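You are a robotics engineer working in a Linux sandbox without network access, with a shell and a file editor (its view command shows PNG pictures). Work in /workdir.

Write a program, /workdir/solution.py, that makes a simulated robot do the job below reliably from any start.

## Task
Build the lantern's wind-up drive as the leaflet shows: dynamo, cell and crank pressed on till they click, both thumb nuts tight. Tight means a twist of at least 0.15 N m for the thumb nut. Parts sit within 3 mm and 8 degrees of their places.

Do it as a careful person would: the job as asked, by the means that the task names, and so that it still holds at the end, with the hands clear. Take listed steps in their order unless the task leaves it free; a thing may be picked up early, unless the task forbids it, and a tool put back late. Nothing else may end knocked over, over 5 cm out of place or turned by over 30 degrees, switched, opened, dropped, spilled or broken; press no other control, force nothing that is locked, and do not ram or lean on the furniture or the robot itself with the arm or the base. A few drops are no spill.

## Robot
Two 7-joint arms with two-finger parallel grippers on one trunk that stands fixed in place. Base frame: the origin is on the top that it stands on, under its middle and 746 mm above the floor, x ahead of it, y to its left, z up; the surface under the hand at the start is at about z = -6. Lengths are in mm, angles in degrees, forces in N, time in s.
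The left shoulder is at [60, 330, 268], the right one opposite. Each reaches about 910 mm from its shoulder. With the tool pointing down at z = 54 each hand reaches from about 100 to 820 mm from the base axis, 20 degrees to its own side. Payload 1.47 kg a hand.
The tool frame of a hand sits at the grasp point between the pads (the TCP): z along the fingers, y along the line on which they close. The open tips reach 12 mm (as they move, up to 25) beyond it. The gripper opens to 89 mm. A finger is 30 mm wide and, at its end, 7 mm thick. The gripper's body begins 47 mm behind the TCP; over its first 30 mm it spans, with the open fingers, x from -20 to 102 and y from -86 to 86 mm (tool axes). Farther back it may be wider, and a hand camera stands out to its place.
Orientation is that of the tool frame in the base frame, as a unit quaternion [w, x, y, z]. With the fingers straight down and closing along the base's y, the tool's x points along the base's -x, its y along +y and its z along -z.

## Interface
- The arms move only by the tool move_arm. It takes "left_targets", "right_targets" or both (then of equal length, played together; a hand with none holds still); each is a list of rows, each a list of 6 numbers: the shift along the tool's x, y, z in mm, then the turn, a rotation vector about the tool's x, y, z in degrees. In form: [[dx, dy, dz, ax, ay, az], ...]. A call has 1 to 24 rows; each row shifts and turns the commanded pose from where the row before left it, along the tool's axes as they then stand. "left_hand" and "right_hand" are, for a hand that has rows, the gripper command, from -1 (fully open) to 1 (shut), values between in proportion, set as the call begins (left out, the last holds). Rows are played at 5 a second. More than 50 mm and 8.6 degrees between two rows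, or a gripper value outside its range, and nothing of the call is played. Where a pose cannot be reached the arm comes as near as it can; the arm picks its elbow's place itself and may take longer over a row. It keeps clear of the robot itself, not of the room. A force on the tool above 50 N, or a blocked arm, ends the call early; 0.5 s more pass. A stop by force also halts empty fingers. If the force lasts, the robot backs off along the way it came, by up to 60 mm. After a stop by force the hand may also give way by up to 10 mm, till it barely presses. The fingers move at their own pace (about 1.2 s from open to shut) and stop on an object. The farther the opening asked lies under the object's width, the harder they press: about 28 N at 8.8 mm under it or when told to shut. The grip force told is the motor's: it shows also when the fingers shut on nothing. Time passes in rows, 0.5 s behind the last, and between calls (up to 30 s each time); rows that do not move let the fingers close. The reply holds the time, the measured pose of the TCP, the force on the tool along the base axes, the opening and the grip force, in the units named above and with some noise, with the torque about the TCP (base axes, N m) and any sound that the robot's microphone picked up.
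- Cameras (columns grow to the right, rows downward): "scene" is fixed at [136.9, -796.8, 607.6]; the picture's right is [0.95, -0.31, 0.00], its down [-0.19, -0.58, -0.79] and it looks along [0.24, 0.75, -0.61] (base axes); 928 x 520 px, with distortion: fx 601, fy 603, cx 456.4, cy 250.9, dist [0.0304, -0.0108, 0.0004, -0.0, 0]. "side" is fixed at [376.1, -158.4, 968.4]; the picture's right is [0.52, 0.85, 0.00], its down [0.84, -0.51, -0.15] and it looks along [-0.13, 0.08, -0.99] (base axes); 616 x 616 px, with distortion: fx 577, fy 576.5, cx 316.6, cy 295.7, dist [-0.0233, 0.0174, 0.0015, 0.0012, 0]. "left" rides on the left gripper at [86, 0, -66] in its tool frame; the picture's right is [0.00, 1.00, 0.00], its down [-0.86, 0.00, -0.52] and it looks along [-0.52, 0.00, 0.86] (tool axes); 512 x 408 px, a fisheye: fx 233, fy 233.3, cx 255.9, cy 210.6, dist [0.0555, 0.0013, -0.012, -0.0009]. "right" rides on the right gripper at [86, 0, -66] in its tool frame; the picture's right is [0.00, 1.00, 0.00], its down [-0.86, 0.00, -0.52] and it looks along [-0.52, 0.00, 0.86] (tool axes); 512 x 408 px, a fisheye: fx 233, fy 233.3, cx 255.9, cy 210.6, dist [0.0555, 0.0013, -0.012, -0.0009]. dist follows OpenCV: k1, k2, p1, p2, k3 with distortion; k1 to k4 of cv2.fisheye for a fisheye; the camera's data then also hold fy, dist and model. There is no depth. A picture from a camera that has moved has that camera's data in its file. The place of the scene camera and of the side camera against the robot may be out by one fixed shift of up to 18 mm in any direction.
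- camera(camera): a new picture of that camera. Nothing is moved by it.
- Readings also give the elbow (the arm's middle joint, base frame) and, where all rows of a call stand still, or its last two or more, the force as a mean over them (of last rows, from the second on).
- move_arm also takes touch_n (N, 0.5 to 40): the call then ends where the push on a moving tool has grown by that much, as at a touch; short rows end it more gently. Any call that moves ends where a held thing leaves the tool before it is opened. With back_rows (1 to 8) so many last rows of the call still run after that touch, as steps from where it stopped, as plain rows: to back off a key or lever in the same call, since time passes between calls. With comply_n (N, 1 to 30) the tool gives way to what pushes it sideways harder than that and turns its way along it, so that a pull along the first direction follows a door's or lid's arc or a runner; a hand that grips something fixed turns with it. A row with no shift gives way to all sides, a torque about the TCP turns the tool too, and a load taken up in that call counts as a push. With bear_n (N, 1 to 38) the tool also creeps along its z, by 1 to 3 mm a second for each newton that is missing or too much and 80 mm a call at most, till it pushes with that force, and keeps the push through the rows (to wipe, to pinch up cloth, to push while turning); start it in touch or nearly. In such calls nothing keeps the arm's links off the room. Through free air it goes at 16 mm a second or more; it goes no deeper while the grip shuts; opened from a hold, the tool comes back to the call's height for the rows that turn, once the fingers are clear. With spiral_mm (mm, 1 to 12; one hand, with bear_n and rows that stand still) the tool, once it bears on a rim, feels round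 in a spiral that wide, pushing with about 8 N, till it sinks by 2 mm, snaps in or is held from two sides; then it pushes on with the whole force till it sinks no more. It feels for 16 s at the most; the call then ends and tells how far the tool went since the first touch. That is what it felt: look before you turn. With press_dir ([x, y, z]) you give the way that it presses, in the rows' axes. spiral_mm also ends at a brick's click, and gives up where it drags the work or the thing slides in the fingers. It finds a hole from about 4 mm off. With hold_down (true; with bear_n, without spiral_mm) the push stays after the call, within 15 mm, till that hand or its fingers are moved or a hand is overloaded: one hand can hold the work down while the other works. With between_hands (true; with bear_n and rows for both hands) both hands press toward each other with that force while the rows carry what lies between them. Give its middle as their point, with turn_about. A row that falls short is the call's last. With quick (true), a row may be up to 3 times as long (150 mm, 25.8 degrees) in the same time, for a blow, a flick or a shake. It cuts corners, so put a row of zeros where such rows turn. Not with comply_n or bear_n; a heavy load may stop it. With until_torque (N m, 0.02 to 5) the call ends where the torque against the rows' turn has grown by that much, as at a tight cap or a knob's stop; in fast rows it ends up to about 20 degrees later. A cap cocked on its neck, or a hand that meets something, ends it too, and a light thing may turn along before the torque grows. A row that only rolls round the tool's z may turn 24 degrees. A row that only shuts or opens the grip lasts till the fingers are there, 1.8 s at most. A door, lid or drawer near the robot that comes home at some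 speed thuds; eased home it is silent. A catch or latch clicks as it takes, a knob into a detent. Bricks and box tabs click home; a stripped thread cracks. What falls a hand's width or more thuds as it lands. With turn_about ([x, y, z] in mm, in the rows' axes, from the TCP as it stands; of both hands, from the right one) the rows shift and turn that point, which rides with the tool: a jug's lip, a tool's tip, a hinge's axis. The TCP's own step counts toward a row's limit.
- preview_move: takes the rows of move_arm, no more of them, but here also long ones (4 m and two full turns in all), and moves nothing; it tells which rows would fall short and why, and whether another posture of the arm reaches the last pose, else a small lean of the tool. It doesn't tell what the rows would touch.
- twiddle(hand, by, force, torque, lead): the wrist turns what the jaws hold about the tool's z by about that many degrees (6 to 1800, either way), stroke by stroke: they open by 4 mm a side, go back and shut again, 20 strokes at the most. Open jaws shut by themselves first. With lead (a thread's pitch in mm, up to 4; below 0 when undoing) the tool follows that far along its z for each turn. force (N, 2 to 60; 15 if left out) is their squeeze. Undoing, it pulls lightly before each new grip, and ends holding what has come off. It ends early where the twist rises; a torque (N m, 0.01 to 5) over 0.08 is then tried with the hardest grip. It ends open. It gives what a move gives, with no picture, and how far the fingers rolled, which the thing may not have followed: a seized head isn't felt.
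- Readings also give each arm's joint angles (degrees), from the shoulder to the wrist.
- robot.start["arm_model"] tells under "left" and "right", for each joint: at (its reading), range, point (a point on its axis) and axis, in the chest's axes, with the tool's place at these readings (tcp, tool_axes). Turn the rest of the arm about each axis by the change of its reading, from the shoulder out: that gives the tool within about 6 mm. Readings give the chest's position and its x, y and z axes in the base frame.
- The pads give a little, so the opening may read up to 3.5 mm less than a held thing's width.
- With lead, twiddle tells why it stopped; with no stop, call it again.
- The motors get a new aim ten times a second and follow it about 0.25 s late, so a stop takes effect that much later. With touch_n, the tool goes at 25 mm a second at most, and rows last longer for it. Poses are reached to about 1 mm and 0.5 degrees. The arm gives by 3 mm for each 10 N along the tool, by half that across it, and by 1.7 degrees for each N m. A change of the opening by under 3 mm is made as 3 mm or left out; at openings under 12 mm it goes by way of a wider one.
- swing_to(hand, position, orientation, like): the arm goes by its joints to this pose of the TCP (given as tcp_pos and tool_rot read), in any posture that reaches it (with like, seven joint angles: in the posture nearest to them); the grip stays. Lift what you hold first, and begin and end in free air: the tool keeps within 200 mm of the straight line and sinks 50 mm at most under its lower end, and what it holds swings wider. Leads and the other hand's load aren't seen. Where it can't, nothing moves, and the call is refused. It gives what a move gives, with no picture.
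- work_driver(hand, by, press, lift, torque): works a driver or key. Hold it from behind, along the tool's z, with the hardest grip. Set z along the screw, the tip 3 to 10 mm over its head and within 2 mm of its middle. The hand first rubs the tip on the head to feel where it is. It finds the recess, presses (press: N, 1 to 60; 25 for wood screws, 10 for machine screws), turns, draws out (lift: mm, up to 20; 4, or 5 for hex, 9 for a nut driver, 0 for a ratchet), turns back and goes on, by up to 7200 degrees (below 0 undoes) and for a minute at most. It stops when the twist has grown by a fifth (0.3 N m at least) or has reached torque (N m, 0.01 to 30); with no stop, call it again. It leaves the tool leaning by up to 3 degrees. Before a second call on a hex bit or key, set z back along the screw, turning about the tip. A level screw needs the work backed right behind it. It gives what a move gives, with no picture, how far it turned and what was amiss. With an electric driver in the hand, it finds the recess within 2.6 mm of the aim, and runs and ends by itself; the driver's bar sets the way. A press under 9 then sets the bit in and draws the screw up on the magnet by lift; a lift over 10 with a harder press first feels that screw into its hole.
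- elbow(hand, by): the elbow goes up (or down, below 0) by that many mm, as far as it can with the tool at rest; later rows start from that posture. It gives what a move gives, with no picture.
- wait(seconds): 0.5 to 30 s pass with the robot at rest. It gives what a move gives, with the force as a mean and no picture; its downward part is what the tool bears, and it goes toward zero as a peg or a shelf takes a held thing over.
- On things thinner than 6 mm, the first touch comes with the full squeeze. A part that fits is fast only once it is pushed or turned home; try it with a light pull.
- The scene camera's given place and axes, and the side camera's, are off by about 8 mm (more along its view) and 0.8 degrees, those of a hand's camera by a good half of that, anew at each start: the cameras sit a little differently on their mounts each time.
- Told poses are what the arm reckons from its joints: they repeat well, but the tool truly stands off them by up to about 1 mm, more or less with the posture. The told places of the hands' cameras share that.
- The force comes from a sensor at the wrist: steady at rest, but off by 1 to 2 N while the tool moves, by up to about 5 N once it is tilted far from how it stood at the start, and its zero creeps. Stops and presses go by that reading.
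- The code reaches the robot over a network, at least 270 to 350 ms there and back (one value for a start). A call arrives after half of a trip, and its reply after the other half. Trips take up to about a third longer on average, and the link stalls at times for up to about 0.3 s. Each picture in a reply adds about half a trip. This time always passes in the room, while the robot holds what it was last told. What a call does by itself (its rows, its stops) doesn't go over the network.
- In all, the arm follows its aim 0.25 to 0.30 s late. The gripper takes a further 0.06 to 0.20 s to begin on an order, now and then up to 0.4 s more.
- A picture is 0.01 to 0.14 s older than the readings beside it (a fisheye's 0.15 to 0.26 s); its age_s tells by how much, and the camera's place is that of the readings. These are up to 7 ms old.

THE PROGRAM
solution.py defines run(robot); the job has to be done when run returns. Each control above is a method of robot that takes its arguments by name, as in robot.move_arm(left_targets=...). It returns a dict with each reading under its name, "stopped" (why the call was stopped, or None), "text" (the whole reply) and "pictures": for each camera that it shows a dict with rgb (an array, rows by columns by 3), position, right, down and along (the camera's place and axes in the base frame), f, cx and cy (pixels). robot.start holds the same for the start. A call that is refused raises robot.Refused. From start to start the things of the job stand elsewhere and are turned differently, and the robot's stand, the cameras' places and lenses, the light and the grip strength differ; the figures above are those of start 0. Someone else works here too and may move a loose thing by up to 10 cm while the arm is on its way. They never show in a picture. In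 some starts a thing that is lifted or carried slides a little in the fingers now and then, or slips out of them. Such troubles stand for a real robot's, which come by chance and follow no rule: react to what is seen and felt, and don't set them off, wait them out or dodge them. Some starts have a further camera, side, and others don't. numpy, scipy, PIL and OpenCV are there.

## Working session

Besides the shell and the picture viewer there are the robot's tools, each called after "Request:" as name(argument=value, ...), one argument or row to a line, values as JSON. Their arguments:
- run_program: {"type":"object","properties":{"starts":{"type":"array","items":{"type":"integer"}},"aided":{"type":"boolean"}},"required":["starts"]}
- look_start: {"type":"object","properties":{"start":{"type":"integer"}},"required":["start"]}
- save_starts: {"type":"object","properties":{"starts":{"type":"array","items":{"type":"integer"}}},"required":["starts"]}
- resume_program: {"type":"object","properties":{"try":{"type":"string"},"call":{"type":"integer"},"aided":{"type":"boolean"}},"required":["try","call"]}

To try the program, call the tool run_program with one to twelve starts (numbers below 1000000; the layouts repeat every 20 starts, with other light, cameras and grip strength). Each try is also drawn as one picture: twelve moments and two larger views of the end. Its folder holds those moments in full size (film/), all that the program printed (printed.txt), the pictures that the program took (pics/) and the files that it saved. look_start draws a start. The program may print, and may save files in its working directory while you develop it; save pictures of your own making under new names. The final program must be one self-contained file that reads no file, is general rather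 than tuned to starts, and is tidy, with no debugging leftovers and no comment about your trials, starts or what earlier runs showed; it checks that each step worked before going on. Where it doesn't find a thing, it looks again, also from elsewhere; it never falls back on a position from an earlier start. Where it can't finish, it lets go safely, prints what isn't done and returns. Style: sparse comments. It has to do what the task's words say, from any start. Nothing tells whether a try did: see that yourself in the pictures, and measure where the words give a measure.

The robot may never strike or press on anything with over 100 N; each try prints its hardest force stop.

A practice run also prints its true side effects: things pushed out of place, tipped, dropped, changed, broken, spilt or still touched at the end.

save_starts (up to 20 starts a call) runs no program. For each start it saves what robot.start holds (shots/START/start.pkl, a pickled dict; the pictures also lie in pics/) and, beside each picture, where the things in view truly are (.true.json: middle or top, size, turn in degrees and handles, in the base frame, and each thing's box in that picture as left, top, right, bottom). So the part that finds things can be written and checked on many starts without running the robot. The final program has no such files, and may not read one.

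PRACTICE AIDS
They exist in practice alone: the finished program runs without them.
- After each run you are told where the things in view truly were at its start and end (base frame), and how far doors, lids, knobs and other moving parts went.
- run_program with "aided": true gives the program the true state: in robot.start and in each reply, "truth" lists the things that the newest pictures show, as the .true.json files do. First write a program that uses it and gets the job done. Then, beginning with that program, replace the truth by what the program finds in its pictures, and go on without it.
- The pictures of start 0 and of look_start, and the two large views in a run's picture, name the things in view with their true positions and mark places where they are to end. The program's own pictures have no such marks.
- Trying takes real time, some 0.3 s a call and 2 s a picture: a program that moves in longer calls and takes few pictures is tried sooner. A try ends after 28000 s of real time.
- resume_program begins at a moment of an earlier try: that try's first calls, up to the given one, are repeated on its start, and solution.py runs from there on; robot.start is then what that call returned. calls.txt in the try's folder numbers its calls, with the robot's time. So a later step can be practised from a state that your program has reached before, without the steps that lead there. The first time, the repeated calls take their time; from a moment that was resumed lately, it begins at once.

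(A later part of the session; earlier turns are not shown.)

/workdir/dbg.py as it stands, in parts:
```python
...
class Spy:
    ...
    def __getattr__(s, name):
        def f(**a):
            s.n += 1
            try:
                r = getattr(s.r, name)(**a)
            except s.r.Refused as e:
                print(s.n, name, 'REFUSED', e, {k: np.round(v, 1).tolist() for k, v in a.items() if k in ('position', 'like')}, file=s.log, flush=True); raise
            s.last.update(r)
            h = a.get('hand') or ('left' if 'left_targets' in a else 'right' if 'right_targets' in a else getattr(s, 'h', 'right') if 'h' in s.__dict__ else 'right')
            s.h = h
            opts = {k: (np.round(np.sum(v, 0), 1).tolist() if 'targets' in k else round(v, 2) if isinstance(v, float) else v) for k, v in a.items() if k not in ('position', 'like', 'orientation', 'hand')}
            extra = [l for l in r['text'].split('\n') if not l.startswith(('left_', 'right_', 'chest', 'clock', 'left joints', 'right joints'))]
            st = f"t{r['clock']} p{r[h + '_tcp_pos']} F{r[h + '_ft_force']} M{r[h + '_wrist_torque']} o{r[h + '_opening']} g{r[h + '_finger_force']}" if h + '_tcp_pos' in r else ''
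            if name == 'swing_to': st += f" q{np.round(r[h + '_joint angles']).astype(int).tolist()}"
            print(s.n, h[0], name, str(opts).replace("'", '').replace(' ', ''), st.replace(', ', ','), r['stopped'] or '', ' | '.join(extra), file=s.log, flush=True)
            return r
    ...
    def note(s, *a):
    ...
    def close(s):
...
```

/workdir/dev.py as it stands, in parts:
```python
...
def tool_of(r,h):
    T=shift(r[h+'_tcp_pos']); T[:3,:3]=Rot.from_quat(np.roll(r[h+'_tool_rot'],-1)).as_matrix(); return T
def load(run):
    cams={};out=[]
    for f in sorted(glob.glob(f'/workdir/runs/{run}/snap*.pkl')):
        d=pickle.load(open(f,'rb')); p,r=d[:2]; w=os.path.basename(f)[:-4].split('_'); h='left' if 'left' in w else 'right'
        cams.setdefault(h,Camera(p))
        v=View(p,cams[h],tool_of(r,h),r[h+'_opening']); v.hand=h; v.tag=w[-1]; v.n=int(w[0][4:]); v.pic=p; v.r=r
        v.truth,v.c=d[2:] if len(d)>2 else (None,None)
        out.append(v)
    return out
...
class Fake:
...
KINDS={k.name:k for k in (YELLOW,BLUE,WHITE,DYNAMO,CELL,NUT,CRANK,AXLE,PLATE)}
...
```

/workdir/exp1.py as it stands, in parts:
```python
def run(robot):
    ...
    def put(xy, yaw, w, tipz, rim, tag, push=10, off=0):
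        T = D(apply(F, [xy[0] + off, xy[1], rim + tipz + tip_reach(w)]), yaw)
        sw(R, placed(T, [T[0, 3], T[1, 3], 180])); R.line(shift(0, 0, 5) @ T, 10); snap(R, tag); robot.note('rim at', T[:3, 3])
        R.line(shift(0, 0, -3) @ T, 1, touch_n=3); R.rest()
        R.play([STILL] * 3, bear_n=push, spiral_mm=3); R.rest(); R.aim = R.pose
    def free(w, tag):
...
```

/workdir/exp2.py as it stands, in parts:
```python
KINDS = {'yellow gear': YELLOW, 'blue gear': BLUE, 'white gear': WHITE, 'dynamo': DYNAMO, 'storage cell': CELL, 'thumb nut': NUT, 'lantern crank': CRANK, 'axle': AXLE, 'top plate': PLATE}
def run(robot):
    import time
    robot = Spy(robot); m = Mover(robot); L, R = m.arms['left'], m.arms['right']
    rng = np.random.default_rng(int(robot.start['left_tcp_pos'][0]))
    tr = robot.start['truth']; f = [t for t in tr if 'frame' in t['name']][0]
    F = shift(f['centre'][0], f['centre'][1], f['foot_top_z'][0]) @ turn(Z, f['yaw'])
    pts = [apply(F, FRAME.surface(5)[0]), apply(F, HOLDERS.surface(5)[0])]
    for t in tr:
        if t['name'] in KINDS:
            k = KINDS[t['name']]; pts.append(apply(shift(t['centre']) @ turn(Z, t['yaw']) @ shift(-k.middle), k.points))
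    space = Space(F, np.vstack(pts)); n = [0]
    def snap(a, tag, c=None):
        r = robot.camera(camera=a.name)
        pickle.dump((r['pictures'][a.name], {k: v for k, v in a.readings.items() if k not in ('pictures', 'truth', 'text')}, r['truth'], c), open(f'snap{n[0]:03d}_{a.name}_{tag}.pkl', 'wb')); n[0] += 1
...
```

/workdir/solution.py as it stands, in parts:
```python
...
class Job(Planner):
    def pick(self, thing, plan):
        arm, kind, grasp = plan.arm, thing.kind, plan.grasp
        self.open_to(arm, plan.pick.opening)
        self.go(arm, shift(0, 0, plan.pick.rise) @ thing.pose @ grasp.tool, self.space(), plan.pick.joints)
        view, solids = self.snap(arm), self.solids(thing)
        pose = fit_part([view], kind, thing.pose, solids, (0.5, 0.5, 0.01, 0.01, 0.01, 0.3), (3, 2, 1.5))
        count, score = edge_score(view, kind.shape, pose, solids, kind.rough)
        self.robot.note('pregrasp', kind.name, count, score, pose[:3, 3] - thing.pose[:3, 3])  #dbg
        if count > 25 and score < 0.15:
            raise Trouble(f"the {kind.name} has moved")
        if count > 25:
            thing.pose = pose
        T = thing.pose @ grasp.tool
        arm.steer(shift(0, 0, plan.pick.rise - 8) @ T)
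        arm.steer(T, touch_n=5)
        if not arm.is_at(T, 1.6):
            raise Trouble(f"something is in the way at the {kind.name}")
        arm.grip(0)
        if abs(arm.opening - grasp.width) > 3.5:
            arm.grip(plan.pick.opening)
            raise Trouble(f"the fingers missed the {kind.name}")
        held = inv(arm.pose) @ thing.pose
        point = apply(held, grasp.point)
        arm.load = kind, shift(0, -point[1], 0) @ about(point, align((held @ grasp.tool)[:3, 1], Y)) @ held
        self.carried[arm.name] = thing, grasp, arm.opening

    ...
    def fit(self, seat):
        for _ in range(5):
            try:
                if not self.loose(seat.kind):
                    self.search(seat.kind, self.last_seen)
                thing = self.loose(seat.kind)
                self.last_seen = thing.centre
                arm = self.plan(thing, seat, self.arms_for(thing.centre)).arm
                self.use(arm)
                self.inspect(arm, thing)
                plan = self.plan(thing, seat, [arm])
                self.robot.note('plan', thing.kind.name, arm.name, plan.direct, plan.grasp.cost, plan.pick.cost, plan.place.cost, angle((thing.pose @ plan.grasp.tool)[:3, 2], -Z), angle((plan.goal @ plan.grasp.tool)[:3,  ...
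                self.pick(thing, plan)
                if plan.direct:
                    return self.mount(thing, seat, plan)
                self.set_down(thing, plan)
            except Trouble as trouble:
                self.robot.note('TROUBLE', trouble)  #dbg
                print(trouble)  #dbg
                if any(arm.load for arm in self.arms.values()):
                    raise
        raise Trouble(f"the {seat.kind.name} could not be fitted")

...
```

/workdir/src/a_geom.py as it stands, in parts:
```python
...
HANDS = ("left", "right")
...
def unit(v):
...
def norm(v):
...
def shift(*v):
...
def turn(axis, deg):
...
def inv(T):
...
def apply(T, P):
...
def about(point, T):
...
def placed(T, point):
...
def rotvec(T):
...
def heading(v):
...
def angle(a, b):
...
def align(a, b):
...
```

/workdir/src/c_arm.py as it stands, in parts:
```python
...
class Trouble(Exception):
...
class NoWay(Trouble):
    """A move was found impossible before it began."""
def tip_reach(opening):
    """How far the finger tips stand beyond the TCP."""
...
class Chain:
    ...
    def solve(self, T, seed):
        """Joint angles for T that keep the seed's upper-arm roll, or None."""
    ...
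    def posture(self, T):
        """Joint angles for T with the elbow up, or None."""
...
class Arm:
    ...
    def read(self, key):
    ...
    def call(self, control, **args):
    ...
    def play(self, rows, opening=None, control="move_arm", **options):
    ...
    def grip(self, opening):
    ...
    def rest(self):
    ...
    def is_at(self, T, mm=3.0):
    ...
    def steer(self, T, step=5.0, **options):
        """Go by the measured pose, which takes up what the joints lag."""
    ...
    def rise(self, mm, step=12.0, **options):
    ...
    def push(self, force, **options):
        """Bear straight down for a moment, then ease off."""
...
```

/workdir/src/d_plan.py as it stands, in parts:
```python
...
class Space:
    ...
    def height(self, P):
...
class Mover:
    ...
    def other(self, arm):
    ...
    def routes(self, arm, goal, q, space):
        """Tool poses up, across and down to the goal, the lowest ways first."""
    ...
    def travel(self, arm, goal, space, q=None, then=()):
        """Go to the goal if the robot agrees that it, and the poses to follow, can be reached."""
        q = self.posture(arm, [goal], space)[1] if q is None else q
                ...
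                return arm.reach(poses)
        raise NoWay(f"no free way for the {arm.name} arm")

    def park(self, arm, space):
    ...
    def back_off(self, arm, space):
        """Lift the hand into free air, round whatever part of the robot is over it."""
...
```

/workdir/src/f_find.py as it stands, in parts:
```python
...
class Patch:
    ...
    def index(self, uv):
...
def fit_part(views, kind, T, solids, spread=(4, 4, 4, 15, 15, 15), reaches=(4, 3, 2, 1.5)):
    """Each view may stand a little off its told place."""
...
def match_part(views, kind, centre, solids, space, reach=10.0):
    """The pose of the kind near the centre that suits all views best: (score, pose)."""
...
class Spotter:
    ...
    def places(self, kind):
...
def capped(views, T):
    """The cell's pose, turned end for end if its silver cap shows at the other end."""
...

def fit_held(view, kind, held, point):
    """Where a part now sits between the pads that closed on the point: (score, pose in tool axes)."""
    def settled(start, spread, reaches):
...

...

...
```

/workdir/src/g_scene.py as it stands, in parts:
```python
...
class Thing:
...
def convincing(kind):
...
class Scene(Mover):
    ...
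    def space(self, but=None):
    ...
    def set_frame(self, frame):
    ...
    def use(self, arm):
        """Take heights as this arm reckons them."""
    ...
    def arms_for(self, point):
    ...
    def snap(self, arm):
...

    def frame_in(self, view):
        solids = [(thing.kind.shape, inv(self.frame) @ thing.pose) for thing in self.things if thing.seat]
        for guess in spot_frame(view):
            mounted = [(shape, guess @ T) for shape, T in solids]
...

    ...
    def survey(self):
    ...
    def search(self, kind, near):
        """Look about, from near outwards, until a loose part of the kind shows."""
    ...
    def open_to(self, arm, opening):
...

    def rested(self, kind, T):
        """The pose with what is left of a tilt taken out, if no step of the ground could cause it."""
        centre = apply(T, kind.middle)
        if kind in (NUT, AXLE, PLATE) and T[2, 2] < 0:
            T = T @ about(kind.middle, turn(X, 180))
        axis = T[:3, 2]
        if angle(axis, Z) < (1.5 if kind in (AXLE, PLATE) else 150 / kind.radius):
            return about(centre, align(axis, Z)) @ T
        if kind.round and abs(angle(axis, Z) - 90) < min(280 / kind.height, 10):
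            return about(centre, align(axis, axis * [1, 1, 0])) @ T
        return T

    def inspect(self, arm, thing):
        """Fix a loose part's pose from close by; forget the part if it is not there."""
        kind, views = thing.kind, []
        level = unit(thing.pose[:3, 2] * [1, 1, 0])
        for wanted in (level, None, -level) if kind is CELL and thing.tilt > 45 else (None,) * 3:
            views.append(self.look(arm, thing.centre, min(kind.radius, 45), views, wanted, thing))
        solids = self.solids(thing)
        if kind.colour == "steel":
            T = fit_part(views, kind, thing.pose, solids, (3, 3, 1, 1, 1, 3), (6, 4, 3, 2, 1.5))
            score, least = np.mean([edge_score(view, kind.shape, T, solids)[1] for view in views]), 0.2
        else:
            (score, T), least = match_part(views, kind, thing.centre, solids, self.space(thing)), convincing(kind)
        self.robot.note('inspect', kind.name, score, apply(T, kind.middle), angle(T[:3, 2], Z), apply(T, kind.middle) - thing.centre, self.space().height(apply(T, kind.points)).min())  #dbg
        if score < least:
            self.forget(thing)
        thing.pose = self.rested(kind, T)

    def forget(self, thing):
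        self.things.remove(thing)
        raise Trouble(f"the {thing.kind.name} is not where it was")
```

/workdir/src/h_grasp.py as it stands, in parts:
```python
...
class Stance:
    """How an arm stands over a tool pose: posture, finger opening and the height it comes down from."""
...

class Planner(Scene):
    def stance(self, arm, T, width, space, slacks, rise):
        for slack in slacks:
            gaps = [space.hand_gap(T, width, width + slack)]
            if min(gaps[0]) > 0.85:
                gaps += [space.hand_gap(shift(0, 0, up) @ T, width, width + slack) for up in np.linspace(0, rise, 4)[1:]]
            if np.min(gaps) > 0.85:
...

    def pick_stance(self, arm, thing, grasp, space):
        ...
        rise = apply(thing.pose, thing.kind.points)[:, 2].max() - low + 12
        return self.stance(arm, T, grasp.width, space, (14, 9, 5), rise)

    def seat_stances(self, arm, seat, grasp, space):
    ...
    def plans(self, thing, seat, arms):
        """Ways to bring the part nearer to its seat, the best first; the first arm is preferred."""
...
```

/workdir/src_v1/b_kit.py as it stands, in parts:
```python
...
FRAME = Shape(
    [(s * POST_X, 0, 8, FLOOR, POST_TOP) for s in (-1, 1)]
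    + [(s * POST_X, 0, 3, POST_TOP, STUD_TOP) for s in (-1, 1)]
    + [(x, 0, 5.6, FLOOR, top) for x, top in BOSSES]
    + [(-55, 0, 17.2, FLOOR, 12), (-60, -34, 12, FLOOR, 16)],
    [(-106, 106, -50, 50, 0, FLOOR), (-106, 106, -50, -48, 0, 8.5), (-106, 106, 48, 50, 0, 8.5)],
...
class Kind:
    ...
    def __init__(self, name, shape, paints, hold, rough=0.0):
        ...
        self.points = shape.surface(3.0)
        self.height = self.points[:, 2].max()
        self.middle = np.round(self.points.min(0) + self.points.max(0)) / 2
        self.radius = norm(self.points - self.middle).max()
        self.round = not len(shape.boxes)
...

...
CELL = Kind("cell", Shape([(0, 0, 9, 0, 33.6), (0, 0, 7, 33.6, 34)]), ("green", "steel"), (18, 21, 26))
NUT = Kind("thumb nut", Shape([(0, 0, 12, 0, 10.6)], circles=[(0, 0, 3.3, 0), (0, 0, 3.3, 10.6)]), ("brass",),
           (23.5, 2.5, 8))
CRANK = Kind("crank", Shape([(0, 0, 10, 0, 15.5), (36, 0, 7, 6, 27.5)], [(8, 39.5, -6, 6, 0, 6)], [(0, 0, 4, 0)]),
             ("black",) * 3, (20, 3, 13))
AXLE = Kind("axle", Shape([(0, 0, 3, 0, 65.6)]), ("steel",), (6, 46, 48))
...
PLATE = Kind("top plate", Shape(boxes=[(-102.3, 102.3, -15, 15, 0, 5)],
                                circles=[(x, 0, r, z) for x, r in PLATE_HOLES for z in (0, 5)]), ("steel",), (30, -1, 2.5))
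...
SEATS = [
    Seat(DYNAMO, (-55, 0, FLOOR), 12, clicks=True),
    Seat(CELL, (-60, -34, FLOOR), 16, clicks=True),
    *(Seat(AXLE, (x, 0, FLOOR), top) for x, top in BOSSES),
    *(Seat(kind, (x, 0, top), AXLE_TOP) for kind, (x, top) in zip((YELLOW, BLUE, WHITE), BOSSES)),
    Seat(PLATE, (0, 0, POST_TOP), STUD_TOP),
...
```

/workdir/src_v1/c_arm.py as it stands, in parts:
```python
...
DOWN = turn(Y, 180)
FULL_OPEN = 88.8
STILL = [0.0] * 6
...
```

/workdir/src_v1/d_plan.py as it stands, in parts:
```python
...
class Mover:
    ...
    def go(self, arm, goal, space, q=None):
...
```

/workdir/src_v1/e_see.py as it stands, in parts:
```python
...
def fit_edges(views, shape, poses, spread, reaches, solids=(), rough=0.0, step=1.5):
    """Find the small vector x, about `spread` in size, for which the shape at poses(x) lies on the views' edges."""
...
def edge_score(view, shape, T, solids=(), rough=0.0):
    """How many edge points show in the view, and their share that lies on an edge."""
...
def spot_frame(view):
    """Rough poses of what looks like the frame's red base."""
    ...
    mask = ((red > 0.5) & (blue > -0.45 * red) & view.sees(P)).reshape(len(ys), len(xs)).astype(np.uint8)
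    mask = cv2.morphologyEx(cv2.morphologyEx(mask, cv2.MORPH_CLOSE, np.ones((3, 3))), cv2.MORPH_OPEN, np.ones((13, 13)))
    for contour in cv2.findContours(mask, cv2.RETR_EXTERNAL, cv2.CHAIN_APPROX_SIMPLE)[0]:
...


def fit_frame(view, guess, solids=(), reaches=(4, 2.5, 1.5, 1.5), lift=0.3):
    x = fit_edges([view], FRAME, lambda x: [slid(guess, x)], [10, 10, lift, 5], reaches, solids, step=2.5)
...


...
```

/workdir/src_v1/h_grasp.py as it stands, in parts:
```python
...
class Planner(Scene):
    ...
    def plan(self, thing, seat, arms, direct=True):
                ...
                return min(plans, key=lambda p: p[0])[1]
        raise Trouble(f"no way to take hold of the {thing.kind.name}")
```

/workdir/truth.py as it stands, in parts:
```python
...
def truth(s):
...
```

View /workdir/pics/a.png

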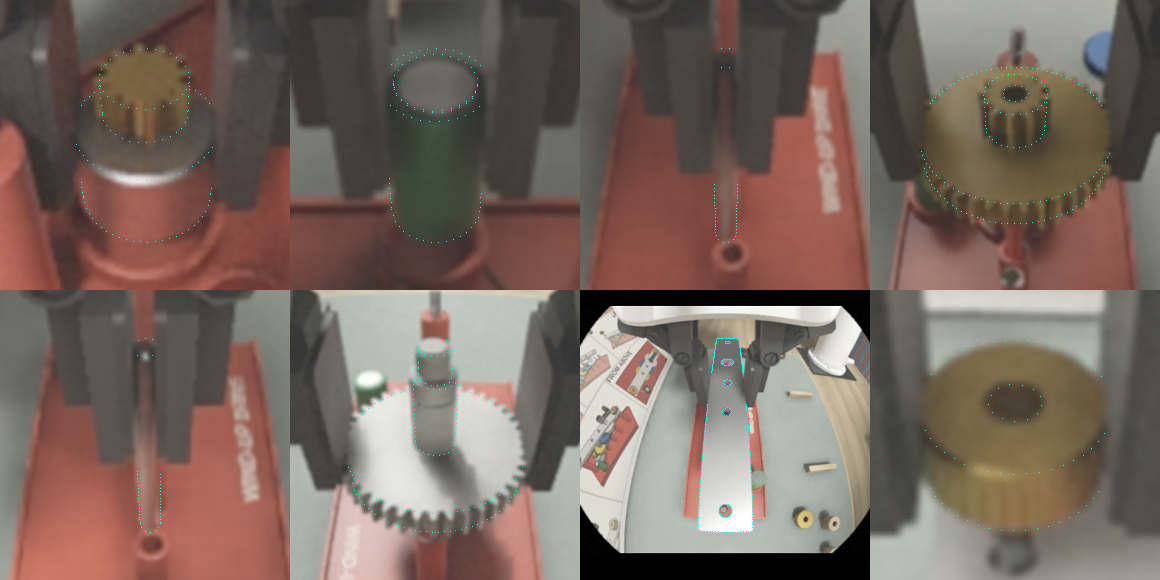

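```bash
cd /workdir && python3 - <<'E'
p='/workdir/src/f_find.py'; s=open(p).read()
a=s.index('def fit_held')
s=s[:a]+'''def fit_held(view, kind, held):
    """Where a part now sits between the pads, in tool axes."""
    x = fit_edges([view], kind.shape, lambda x: [view.tool @ shift(x) @ held], (0.3, 0.3, 0.03), (3, 2, 1.5, 1.5), (),
                  kind.rough, 1.0)
    return shift(x) @ held
'''
open(p,'w').write(s)

p='/workdir/src/e_see.py'; s=open(p).read()
old=s[s.index('    mask = cv2.morphologyEx(cv2.morphologyEx'):s.index('def fit_frame')]
s=s.replace(old,'''    for bridge in (3, 25):
        whole = cv2.morphologyEx(mask, cv2.MORPH_CLOSE, np.ones((bridge, bridge)))
        whole = cv2.morphologyEx(whole, cv2.MORPH_OPEN, np.ones((13, 13)))
        for contour in cv2.findContours(whole, cv2.RETR_EXTERNAL, cv2.CHAIN_APPROX_SIMPLE)[0]:
            (i, j), (a, b), yaw = cv2.minAreaRect(contour)
            if 185 < max(a, b) * cell < 240 and 85 < min(a, b) * cell < 120 and cv2.contourArea(contour) > 0.7 * a * b:
                yield shift(xs[0] + i * cell, ys[0] + j * cell, 2) @ turn(Z, (yaw + 90 * (b > a)) % 180 - 180)


''')
open(p,'w').write(s)

p='/workdir/src/g_scene.py'; s=open(p).read()
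a=s.index('    def rested(')
s=s[:a]+'''    def rested(self, kind, T):
        """The pose with what is left of a tilt taken out, if no step of the ground could cause it."""
        centre = apply(T, kind.middle)
        if kind in (NUT, AXLE, PLATE) and T[2, 2] < 0:
            T = T @ about(kind.middle, turn(X, 180))
        axis = T[:3, 2]
        if angle(axis, Z) < (1.5 if kind in (AXLE, PLATE) else 150 / kind.radius):
            T = about(centre, align(axis, Z)) @ T
            low = self.space().height(apply(T, kind.points)).min()
            return shift(0, 0, -0.6 * low * (abs(low) < 2.5)) @ T
        if kind.round and abs(angle(axis, Z) - 90) < min(280 / kind.height, 10):
            return about(centre, align(axis, axis * [1, 1, 0])) @ T
        return T

    def inspect(self, arm, thing):
        """Fix a loose part's pose from close by; forget the part if it is not there."""
        kind, views = thing.kind, []
        level = unit(thing.pose[:3, 2] * [1, 1, 0])
        self.use(arm)
        self.open_to(arm, max(arm.opening, 30))
        for wanted in (level, None, -level) if kind is CELL and 45 < thing.tilt < 135 else (None,) * 3:
            views.append(self.look(arm, thing.centre, min(kind.radius, 45), views, wanted, thing))
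        solids = self.solids(thing)
        if kind.colour == "steel":
            T = fit_part(views, kind, thing.pose, solids, (3, 3, 1, 1, 1, 3), (6, 4, 3, 2, 1.5))
            score, least = np.mean([edge_score(view, kind.shape, T, solids)[1] for view in views]), 0.2
        else:
            (score, T), least = match_part(views, kind, thing.centre, solids, self.space(thing)), convincing(kind)
        self.robot.note('inspect', kind.name, score, apply(T, kind.middle), angle(T[:3, 2], Z), apply(T, kind.middle) - thing.centre, self.space().height(apply(T, kind.points)).min())  #dbg
        if score < least:
            self.things.remove(thing)
            raise Trouble(f"the {kind.name} is not where it was")
        thing.pose = self.rested(kind, capped(views, T) if kind is CELL else T)

    def track_frame(self, view):
        solids = [(thing.kind.shape, thing.pose) for thing in self.things]
        frame = fit_frame(view, self.frame, solids, lift=0.01)
        self.robot.note('frame', *edge_score(view, FRAME, frame, solids), (inv(self.frame) @ frame)[:2, 3], heading((inv(self.frame) @ frame)[:, 0]))  #dbg
        if edge_score(view, FRAME, frame, solids)[1] < 0.22:
            raise Trouble("the frame has moved")
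        self.set_frame(frame)

    def refind_frame(self, arm):
        views = []
        self.use(arm)
        for _ in range(4):
            views.append(self.look(arm, self.frame[:3, 3], 80, views))
            frame = self.frame_in(views[-1], [self.frame])
            if frame is not None:
                self.set_frame(placed(frame, [*frame[:2, 3], self.frame[2, 3]]))
                return self.track_frame(views[-1])
        raise Trouble("the frame is not to be seen")
'''
s=s.replace('def frame_in(self, view):','def frame_in(self, view, guesses=()):').replace('for guess in spot_frame(view):','for guess in (*spot_frame(view), *guesses):')
open(p,'w').write(s)

p='/workdir/src/h_grasp.py'; s=open(p).read()
s=s.replace('''class Planner(Scene):
''','''class Planner(Scene):
    def __init__(self, robot):
        super().__init__(robot)
        self.tried = []

''')
s=s.replace('''        return self.stance(arm, T, grasp.width, space, (14, 9, 5), rise)
''','''        stance = self.stance(arm, T, grasp.width, space, (14, 9, 5), rise)
        if stance:
            stance.cost += 3 * sum(norm(T[:3, 3] - old[:3, 3]) < 15 and norm(rotvec(inv(old) @ T)) < 35 for old in self.tried)
        return stance
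''')
open(p,'w').write(s)

p='/workdir/src/b_kit.py'; s=open(p).read()
s=s.replace('''        self.height = self.points[:, 2].max()
''','''        self.height = self.points[:, 2].max()
        self.crown = self.points[norm(self.points[:, :2]) < 4, 2].max()
''')
open(p,'w').write(s)

p='/workdir/dbg.py'; s=open(p).read()
s=s.replace("""if name == 'swing_to': st +=""","""if name == 'elbow' or 'reach' in r['text'] and name != 'preview_move': st +=""")
s=s.replace("if k not in ('position', 'like', 'orientation', 'hand')","if k not in ('position', 'like', 'orientation', 'hand', 'press_dir')")
s=s.replace("st.replace(', ', ','), r['stopped'] or '', ' | '.join(extra)","st.replace(', ', ','), ' | '.join(extra).replace('the force on the tool changed by as much as was asked', 'TOUCH').split('; the commanded pose now lies')[0] + (' HEARD ' + str(r['heard']) if r.get('heard') else '')")
open(p,'w').write(s)
E
cat > src/i_job.py <<'E'


# ---------------------------------------------------------------- the job

PITCH = 1.0
TIGHT, AMPLY_TIGHT = 0.165, 0.2
ATTEMPTS = 10


class Load:
    """A thing in a hand: its pose in tool axes, the opening on it, and the stance it was picked in."""

    def __init__(self, thing, held, width, origin):
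        self.thing, self.held, self.width, self.origin = thing, held, width, origin


class Job(Planner):
    def __init__(self, robot):
        super().__init__(robot)
        self.arm, self.last_seen, self.done = self.arms["right"], None, []

    def offset(self, seat, T):
        return inv(self.frame @ seat.pose) @ T

    def take_stance(self, arm, stances, space):
        for stance in stances[:8]:
            with contextlib.suppress(NoWay):
                self.go(arm, stance.hover, space, stance.joints, [stance.tool])
                return stance
        raise NoWay(f"no free way for the {arm.name} arm")

    def pick(self, thing, plan):
        arm, kind, grasp = plan.arm, thing.kind, plan.grasp
        self.tried.append(plan.pick.tool)
        self.use(arm)
        self.open_to(arm, plan.pick.opening)
        self.take_stance(arm, [plan.pick], self.space())
        self.arm, view, solids = arm, self.snap(arm), self.solids(thing)
        pose = fit_part([view], kind, thing.pose, solids, (0.5, 0.5, 0.01, 0.01, 0.01, 0.3), (3, 2, 1.5))
        count, score = edge_score(view, kind.shape, pose, solids, kind.rough)
        self.robot.note('plan', thing.kind.name, arm.name, plan.direct, [plan.grasp.cost, plan.pick.cost, plan.places[0].cost], 'lean', angle(plan.pick.tool[:3, 2], -Z), angle(plan.places[0].tool[:3, 2], -Z), 'left', angle((plan.places[0].tool @ inv(grasp.tool))[:3, 2], Z))  #dbg
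        self.robot.note('pregrasp', kind.name, count, score, pose[:3, 3] - thing.pose[:3, 3])  #dbg
        if count > 25 and score < 0.15:
            raise Trouble(f"the {kind.name} has moved")
        if count > 25:
            thing.pose = pose
        T = thing.pose @ grasp.tool
        arm.steer(shift(0, 0, plan.pick.rise - 8) @ T, touch_n=5) or arm.steer(T, touch_n=5)
        if not arm.is_at(T, 1.8):
            raise Trouble(f"something is in the way at the {kind.name}")
        arm.grip(0)
        if abs(arm.opening - grasp.width) > 3.5:
            arm.grip(plan.pick.opening)
            raise Trouble(f"the fingers missed the {kind.name}")
        held = inv(arm.pose) @ thing.pose
        point = apply(held, grasp.point)
        held = shift(0, -point[1], 0) @ about(point, align((held @ grasp.tool)[:3, 1], Y)) @ held
        arm.load = Load(thing, held, arm.opening, Stance(0, arm.pose, plan.pick.joints, plan.pick.opening, plan.pick.rise))
        self.snap(arm)  #dbg

    def release(self, arm, stance):
        load, arm.load = arm.load, None
        load.thing.pose = arm.pose @ load.held
        arm.grip(stance.opening)
        arm.rise(stance.rise + 15)

    def set_down(self, arm, stances):
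        stance = self.take_stance(arm, stances, self.space(arm.load.thing))
        arm.steer(shift(0, 0, 8) @ stance.tool, touch_n=4) or arm.steer(stance.tool, 1.2, touch_n=4)
        self.release(arm, stance)

    def insert(self, arm, seat, goal, rise):
        def tool(up):
            return shift(0, 0, up) @ self.frame @ goal @ inv(arm.load.held)

        def left():
            return self.offset(seat, arm.pose @ arm.load.held)[2, 3]

        def where(tag):  #dbg
            self.robot.note(tag, self.offset(seat, arm.pose @ arm.load.held)[:3, 3], rotvec(arm.pose @ inv(tool(0))))  #dbg

        entered = 2.5 if seat.kind is PLATE else seat.depth - 2.2
        for up, step in ((rise - 2, 5), (seat.depth + 4.5, 2), (seat.depth + 2, 2), (seat.depth - 3.2, 1)):
            if arm.steer(tool(up), step, touch_n=3.5):
                break
        where('entry')  #dbg
        for feel in ({}, {"spiral_mm": 2}, {"spiral_mm": 4}, None):
            if 1 < left() < seat.depth - 2.2 and seat.kind is not NUT:
                arm.rise(-left() - 1, 4.0, touch_n=5)
                where('down')  #dbg
            if left() < (1.5 if feel == {} and seat.depth > 12 else entered):
                return
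            if feel is not None:
                arm.push(8, **feel)
                where(f'push {feel}')  #dbg
        raise Trouble(f"the {seat.kind.name} does not find its place")

    def mount(self, arm, seat, plan):
        thing = arm.load.thing
        stance = self.take_stance(arm, plan.places, self.space(thing))
        goal = seat.pose @ turn(Z, heading(self.offset(seat, stance.tool @ inv(plan.grasp.tool))[:, 0]))
        arm.rest()
        view = self.snap(arm)
        arm.load.held = fit_held(view, thing.kind, arm.load.held)
        thing.pose = view.tool @ arm.load.held
        self.track_frame(view)
        self.sounds.clear()
        self.insert(arm, seat, goal, stance.rise)
        if thing.kind is NUT:
            self.screw(arm, 300)
        self.release(arm, stance)
        thing.seat = seat
        thing.pose = shift(0, 0, max(self.offset(seat, thing.pose)[2, 3], 0) * (seat.depth < 12)) @ self.frame @ goal
        self.check(arm, thing)

    def check(self, arm, thing):
        """Look at a part on its seat from above; returns how high over the seat it stands."""
        kind, view = thing.kind, self.snap(arm)
        self.track_frame(view)
        solids = self.solids(thing)
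        thing.pose = fit_part([view], kind, thing.pose, solids, (0.1, 0.1, 2, 0.1, 0.1, 3), (4, 3, 2, 1.5))
        self.robot.note('seated', kind.name, edge_score(view, kind.shape, thing.pose, solids, kind.rough), self.offset(thing.seat, thing.pose)[:3, 3], heading(self.offset(thing.seat, thing.pose)[:, 0]))  #dbg
        if edge_score(view, kind.shape, thing.pose, solids, kind.rough)[1] < 0.15:
            thing.seat = None
            raise Trouble(f"the {kind.name} does not sit in its place")
        return self.offset(thing.seat, thing.pose)[2, 3]

    def stand_over(self, arm, point, opening):
        """Bring the upright finger tips 8 mm over the point; returns the pose with them at it."""
        self.open_to(arm, opening)
        for yaw in (0, 60, -60, 120, -120):
            T = shift(point + tip_reach(opening) * Z) @ turn(Z, heading(-arm.pose[:, 0]) + yaw) @ DOWN
            strain, q = self.posture(arm, [shift(0, 0, 8) @ T], self.space())
            if strain < 5 and abs(q[6]) < (120 if opening else 170):
                with contextlib.suppress(NoWay):
                    self.go(arm, shift(0, 0, 8) @ T, self.space(), q, [T])
                    return T
        raise NoWay(f"no free way for the {arm.name} arm")

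    def clicked(self):
        return [sound for sound in self.sounds if sound in ("snap", "click", "pop")][-1:] in (["snap"], ["click"])

    def press_home(self, arm, thing):
        T = self.stand_over(arm, apply(self.frame @ thing.seat.pose, thing.kind.crown * Z), 0)
        arm.steer(shift(0, 0, -2) @ T, 1.5, touch_n=3)
        for force in (16, 27, 38, 38):
            arm.push(force)
            self.robot.note('press', force, arm.pose[2, 3] - T[2, 3], self.sounds)  #dbg
            if self.clicked():
                break
        arm.rise(35)
        self.open_to(arm, 45)
        if self.check(arm, thing) > 3 or not self.clicked():
            raise Trouble(f"the {thing.kind.name} has not clicked home")

    def screw(self, arm, degrees):
        reply = arm.call("twiddle", hand=arm.name, by=degrees, force=15 if degrees > 0 else 40,
                         torque=0.06 if degrees > 0 else 0.4, lead=PITCH * float(np.sign(degrees)))
        arm.aim = arm.pose
        return reply["stopped"]

    def wring(self, arm):
        """Roll the hard-gripped nut a little at a time; returns the twist that it withstood."""
        arm.rest()
        free, twists = arm.read("wrist_torque")[2], [0.0]
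        arm.grip(0)
        while len(twists) < 8 and sorted(twists)[-2:][0] < AMPLY_TIGHT:
            arm.play([[0, 0, 0, 0, 0, 1.2]] * 3 + [STILL] * 3)
            twists.append(arm.read("wrist_torque")[2] - free)
        self.robot.note('twists', free, twists)  #dbg
        arm.grip(NUT.width + 10)
        arm.aim = arm.pose
        return sorted(twists)[-2]

    def tighten(self, arm, thing):
        def straddle():
            arm.steer(self.stand_over(arm, apply(thing.pose, NUT.tips * Z), NUT.width + 10), 2.0, touch_n=4)

        def look():
            arm.rise(35)
            return self.check(arm, thing)

        straddle()
        for _ in range(5):
            if self.screw(arm, 900) or self.offset(thing.seat, arm.pose)[2, 3] < tip_reach(NUT.width) + 1:
                break
        left = look()
        straddle()
        twist = self.wring(arm)
        if left > 3 and twist > TIGHT:
            self.screw(arm, -400)
        if look() > 3 or twist < TIGHT:
            raise Trouble("a thumb nut is not tight")

    def loose(self, kind):
        things = [thing for thing in self.things if thing.kind is kind and not thing.seat]
        return min(things, key=lambda thing: thing.tilt // 10) if things else None

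    def advance(self, seat, attempt):
        """Bring a loose part onto the seat, or into a better position for that."""
        if not self.loose(seat.kind):
            self.search(seat.kind, self.last_seen)
        thing = self.loose(seat.kind)
        self.last_seen = thing.centre
        arms = self.arms_for(thing.centre)
        self.arm = next((plan.arm for plan in self.plans(thing, seat, arms)), arms[attempt % 2])
        try:
            self.inspect(self.arm, thing)
        except NoWay:
            self.arm = self.other(self.arm)
            self.inspect(self.arm, thing)
        x, y, z = self.offset(seat, thing.pose)[:3, 3]
        if np.hypot(x, y) < 2.5 and z < (3 if seat.depth > 12 else seat.depth - 1.5) and thing.tilt < 5:
            thing.seat = seat
            return
        for plan in self.plans(thing, seat, [self.arm, self.other(self.arm)])[:8]:
            try:
                self.pick(thing, plan)
            except NoWay:
                self.robot.note('noway', plan.arm.name, plan.cost)  #dbg
                continue
            return self.mount(plan.arm, seat, plan) if plan.direct else self.set_down(plan.arm, plan.places)
        raise Trouble(f"no way to take hold of the {thing.kind.name}")

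    def empty_hand(self, arm):
        """Put back what the hand still holds, and lift it into free air."""
        load = arm.load
        if load:
            with contextlib.suppress(Trouble):
                arm.rest()
                self.back_off(arm, self.space(load.thing))
                self.set_down(arm, [load.origin])
        if arm.load:
            arm.load, self.last_seen = None, apply(arm.pose @ load.held, load.thing.kind.middle)
            self.things.remove(load.thing)
            if arm.opening > 0.6 * load.width:
                arm.rise(-arm.pose[2, 3], 4.0, touch_n=4)
                arm.grip(load.width + 10)
        self.back_off(arm, self.space())

    def fit(self, seat):
        self.tried = []
        for attempt in range(ATTEMPTS):
            try:
                if not any(thing.seat is seat for thing in self.things):
                    self.advance(seat, attempt)
                for thing in (thing for thing in self.things if thing.seat is seat):
                    if seat.clicks:
                        self.press_home(self.arm, thing)
                    if seat.kind is NUT:
                        self.tighten(self.arm, thing)
                    return self.done.append(seat)
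            except Trouble as trouble:
                self.robot.note('TROUBLE', trouble)  #dbg
                print(f"Trying again: {trouble}")
                self.empty_hand(self.arm)
                with contextlib.suppress(Trouble):
                    self.open_to(self.arm, FULL_OPEN)
                    self.refind_frame(self.arm)
        raise Trouble(f"the {seat.kind.name} could not be fitted")

    def build(self):
        self.survey()
        self.last_seen = self.frame[:3, 3]
        for seat in SEATS:
            self.fit(seat)

    def stand_clear(self):
        for arm in (self.arm, self.other(self.arm)) if self.frame is not None else ():
            with contextlib.suppress(Trouble):
                self.empty_hand(arm)
                self.park(arm, self.space())


def run(robot):
    robot = Spy(robot)  #dbg
    job = Job(robot)
    try:
        job.build()
        print("Done: the drive is built, its three press fits have clicked and both nuts are tight.")
    except Trouble as trouble:
        left = ", ".join(seat.kind.name for seat in SEATS if seat not in job.done)
        print(f"Stopped because {trouble}. Not fitted: {left}.")
    finally:
        job.stand_clear()
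        robot.close()  #dbg
E
sh mk.sh
```

```text
(no output)
```

```bash
cd /workdir && cat > plantest.py <<'E'
exec(open('/workdir/dev.py').read())
from truth import truth
NAMES={'storage cell':CELL,'lantern crank':CRANK,**KINDS}
def setup(n,rng):
    j=Job(Fake(n)); tr=truth(n)
    f=[t for t in tr if 'frame' in t['name']][0]
    j.frame=j.board=shift(*f['centre'][:2],f['foot_top_z'][0])@turn(Z,f['yaw']); j.levels={h:j.frame[2,3] for h in HANDS}
    sp=j.space()
    for t in tr:
        k=NAMES.get(t['name'])
        if not k: continue
        c=np.array(t['centre'],float); best=None
        for a in (rng.permutation(np.arange(0,360,15)) if t['tilt']>3 else [0]):
            R=turn(Z,t['yaw']) if t['tilt']<=3 else turn(Z,a)@turn(X,t['tilt']) if k.round else turn(Z,t['yaw'])@turn(X,t['tilt']*(1 if a<180 else -1))
            T=shift(c)@R@shift(-k.middle)
            lift=next(u for u in np.arange(-8,15,.25) if sp.height(apply(T,k.points)+u*Z).min()>0)
            if best is None or abs(lift)<best[0]-0.5: best=(abs(lift),shift(0,0,lift)@T)
        j.things.append(Thing(k,best[1]))
    return j
def put(arm,T,q=None,op=None):
    q=arm.chain.posture(T) if q is None else arm.chain.solve(T,q)
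    arm.readings.update({arm.name+'_tcp_pos':T[:3,3],arm.name+'_tool_rot':np.roll(Rot.from_matrix(T[:3,:3]).as_quat(),1),arm.name+'_joint angles':q}); arm.aim=T
    if op is not None: arm.readings[arm.name+'_opening']=op
for n in map(int,sys.argv[1].split(',')):
    j=setup(n,np.random.default_rng(n+int(sys.argv[2]))); out=[]; t0=time.time()
    for seat in SEATS:
        th=j.loose(seat.kind); s=seat.kind.name.split()[-1 if seat.kind in (NUT,PLATE) else 0][:3]
        if th is None: out.append(s+'?'); continue
        for it in range(4):
            ps=j.plans(th,seat,j.arms_for(th.centre))
            if not ps: s+=' NOPLAN'; j.things.remove(th); break
            p=ps[0]; arm=p.arm; put(arm,shift(300,np.sign(arm.shoulder[1])*150,200)@DOWN@turn(Z,30*np.sign(arm.shoulder[1])),op=p.pick.opening)
            r1=next(j.routes(arm,p.pick.hover,p.pick.joints,j.space()),None)
            put(arm,p.pick.tool,p.pick.joints,p.grasp.width); arm.load=Load(th,inv(p.grasp.tool),p.grasp.width,None)
            r2=next(j.routes(arm,p.places[0].hover,p.places[0].joints,j.space(th)),None); arm.load=None
            G=p.places[0].tool@inv(p.grasp.tool)
            if p.cost>4 or not p.direct: s+=f" {arm.name[0]}{'d' if p.direct else 'R'}{p.cost:.0f}({angle(p.pick.tool[:3,2],-Z):.0f},{angle(p.places[0].tool[:3,2],-Z):.0f},{angle(G[:3,2],Z):.0f})"
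            s+=' NOROUTE1'*(r1 is None)+' NOROUTE2'*(r2 is None)
            th.pose=G
            if p.direct: th.seat=seat; break
            if th.tilt<80:
                th.pose=placed(align(G[:3,2],Z)@G,[*G[:2,3],j.board[2,3]])
        if len(s)>3: out.append(s)
    print(n,'; '.join(out),f'{time.time()-t0:.0f}s',flush=True)
E
(python3 plantest.py 0,1,2,3,4,5,6,7,8,9 0 > /tmp/p1.txt 2>&1 &) ; timeout 570 python3 plantest.py 10,11,12,13,14,15,16,17,18,19 0 > /tmp/p2.txt 2>&1; cat /tmp/p1.txt /tmp/p2.txt
```

```text
0 cel lR33(33,33,90) rR11(45,37,8); whi rd4(20,20,0); nut rR8(30,30,0); cra rR9(66,13,11) 28s
1 dyn rd6(20,20,0); cel rR23(0,65,25); cra rR25(0,0,90) rR11(45,34,11) 54s
2 dyn rd8(25,0,0); cel rR9(57,33,0); nut rR13(20,71,39); cra rR23(0,65,32) 54s
3 cel lR8(33,57,0); nut rR9(20,20,0); cra rR11(45,34,11) 32s
4 dyn rd6(27,0,0); cel lR10(33,57,0); cra rR12(66,34,11) 38s
5 cel lR8(33,57,0); nut rR8(20,20,0); cra rR17(0,68,22) 30s
6 cel lR12(33,57,0); cra lR11(57,22,11) 26s
7 cel lR9(33,57,0); cra rR12(33,35,22) 23s
10 cel rR10(33,57,0); cra rR9(66,13,11) 24s
11 cel rR8(33,57,0); cra lR10(57,17,11) 24s
12 cel lR8(33,57,0); whi rd4(30,30,0); cra rR12(45,29,11) 23s
13 cel lR11(20,70,0); axl ld4(30,30,0); axl ld4(20,20,0); axl ld4(20,20,0); cra rR10(57,22,11) 34s
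14 dyn rR12(20,56,12); cel lR9(57,33,0); whi ld5(9,10,0); nut rR11(33,38,39); cra lR15(20,70,0) 48s
15 cel rR28(20,20,90) lR8(33,57,0); whi ld5(12,10,0); cra rR18(20,59,22) 40s
16 cel rR20(20,45,25); nut rR9(30,30,0); cra lR17(33,35,22) 23s
17 cel rR10(33,57,0); nut rR8(20,20,0); cra rR14(45,35,22) 30s
18 cel rR13(33,57,0); cra lR11(57,22,11) 25s
19 dyn rR10(57,21,12); cel lR9(20,70,0); nut rR14(0,51,39); cra rR10(57,22,11) 29s
```

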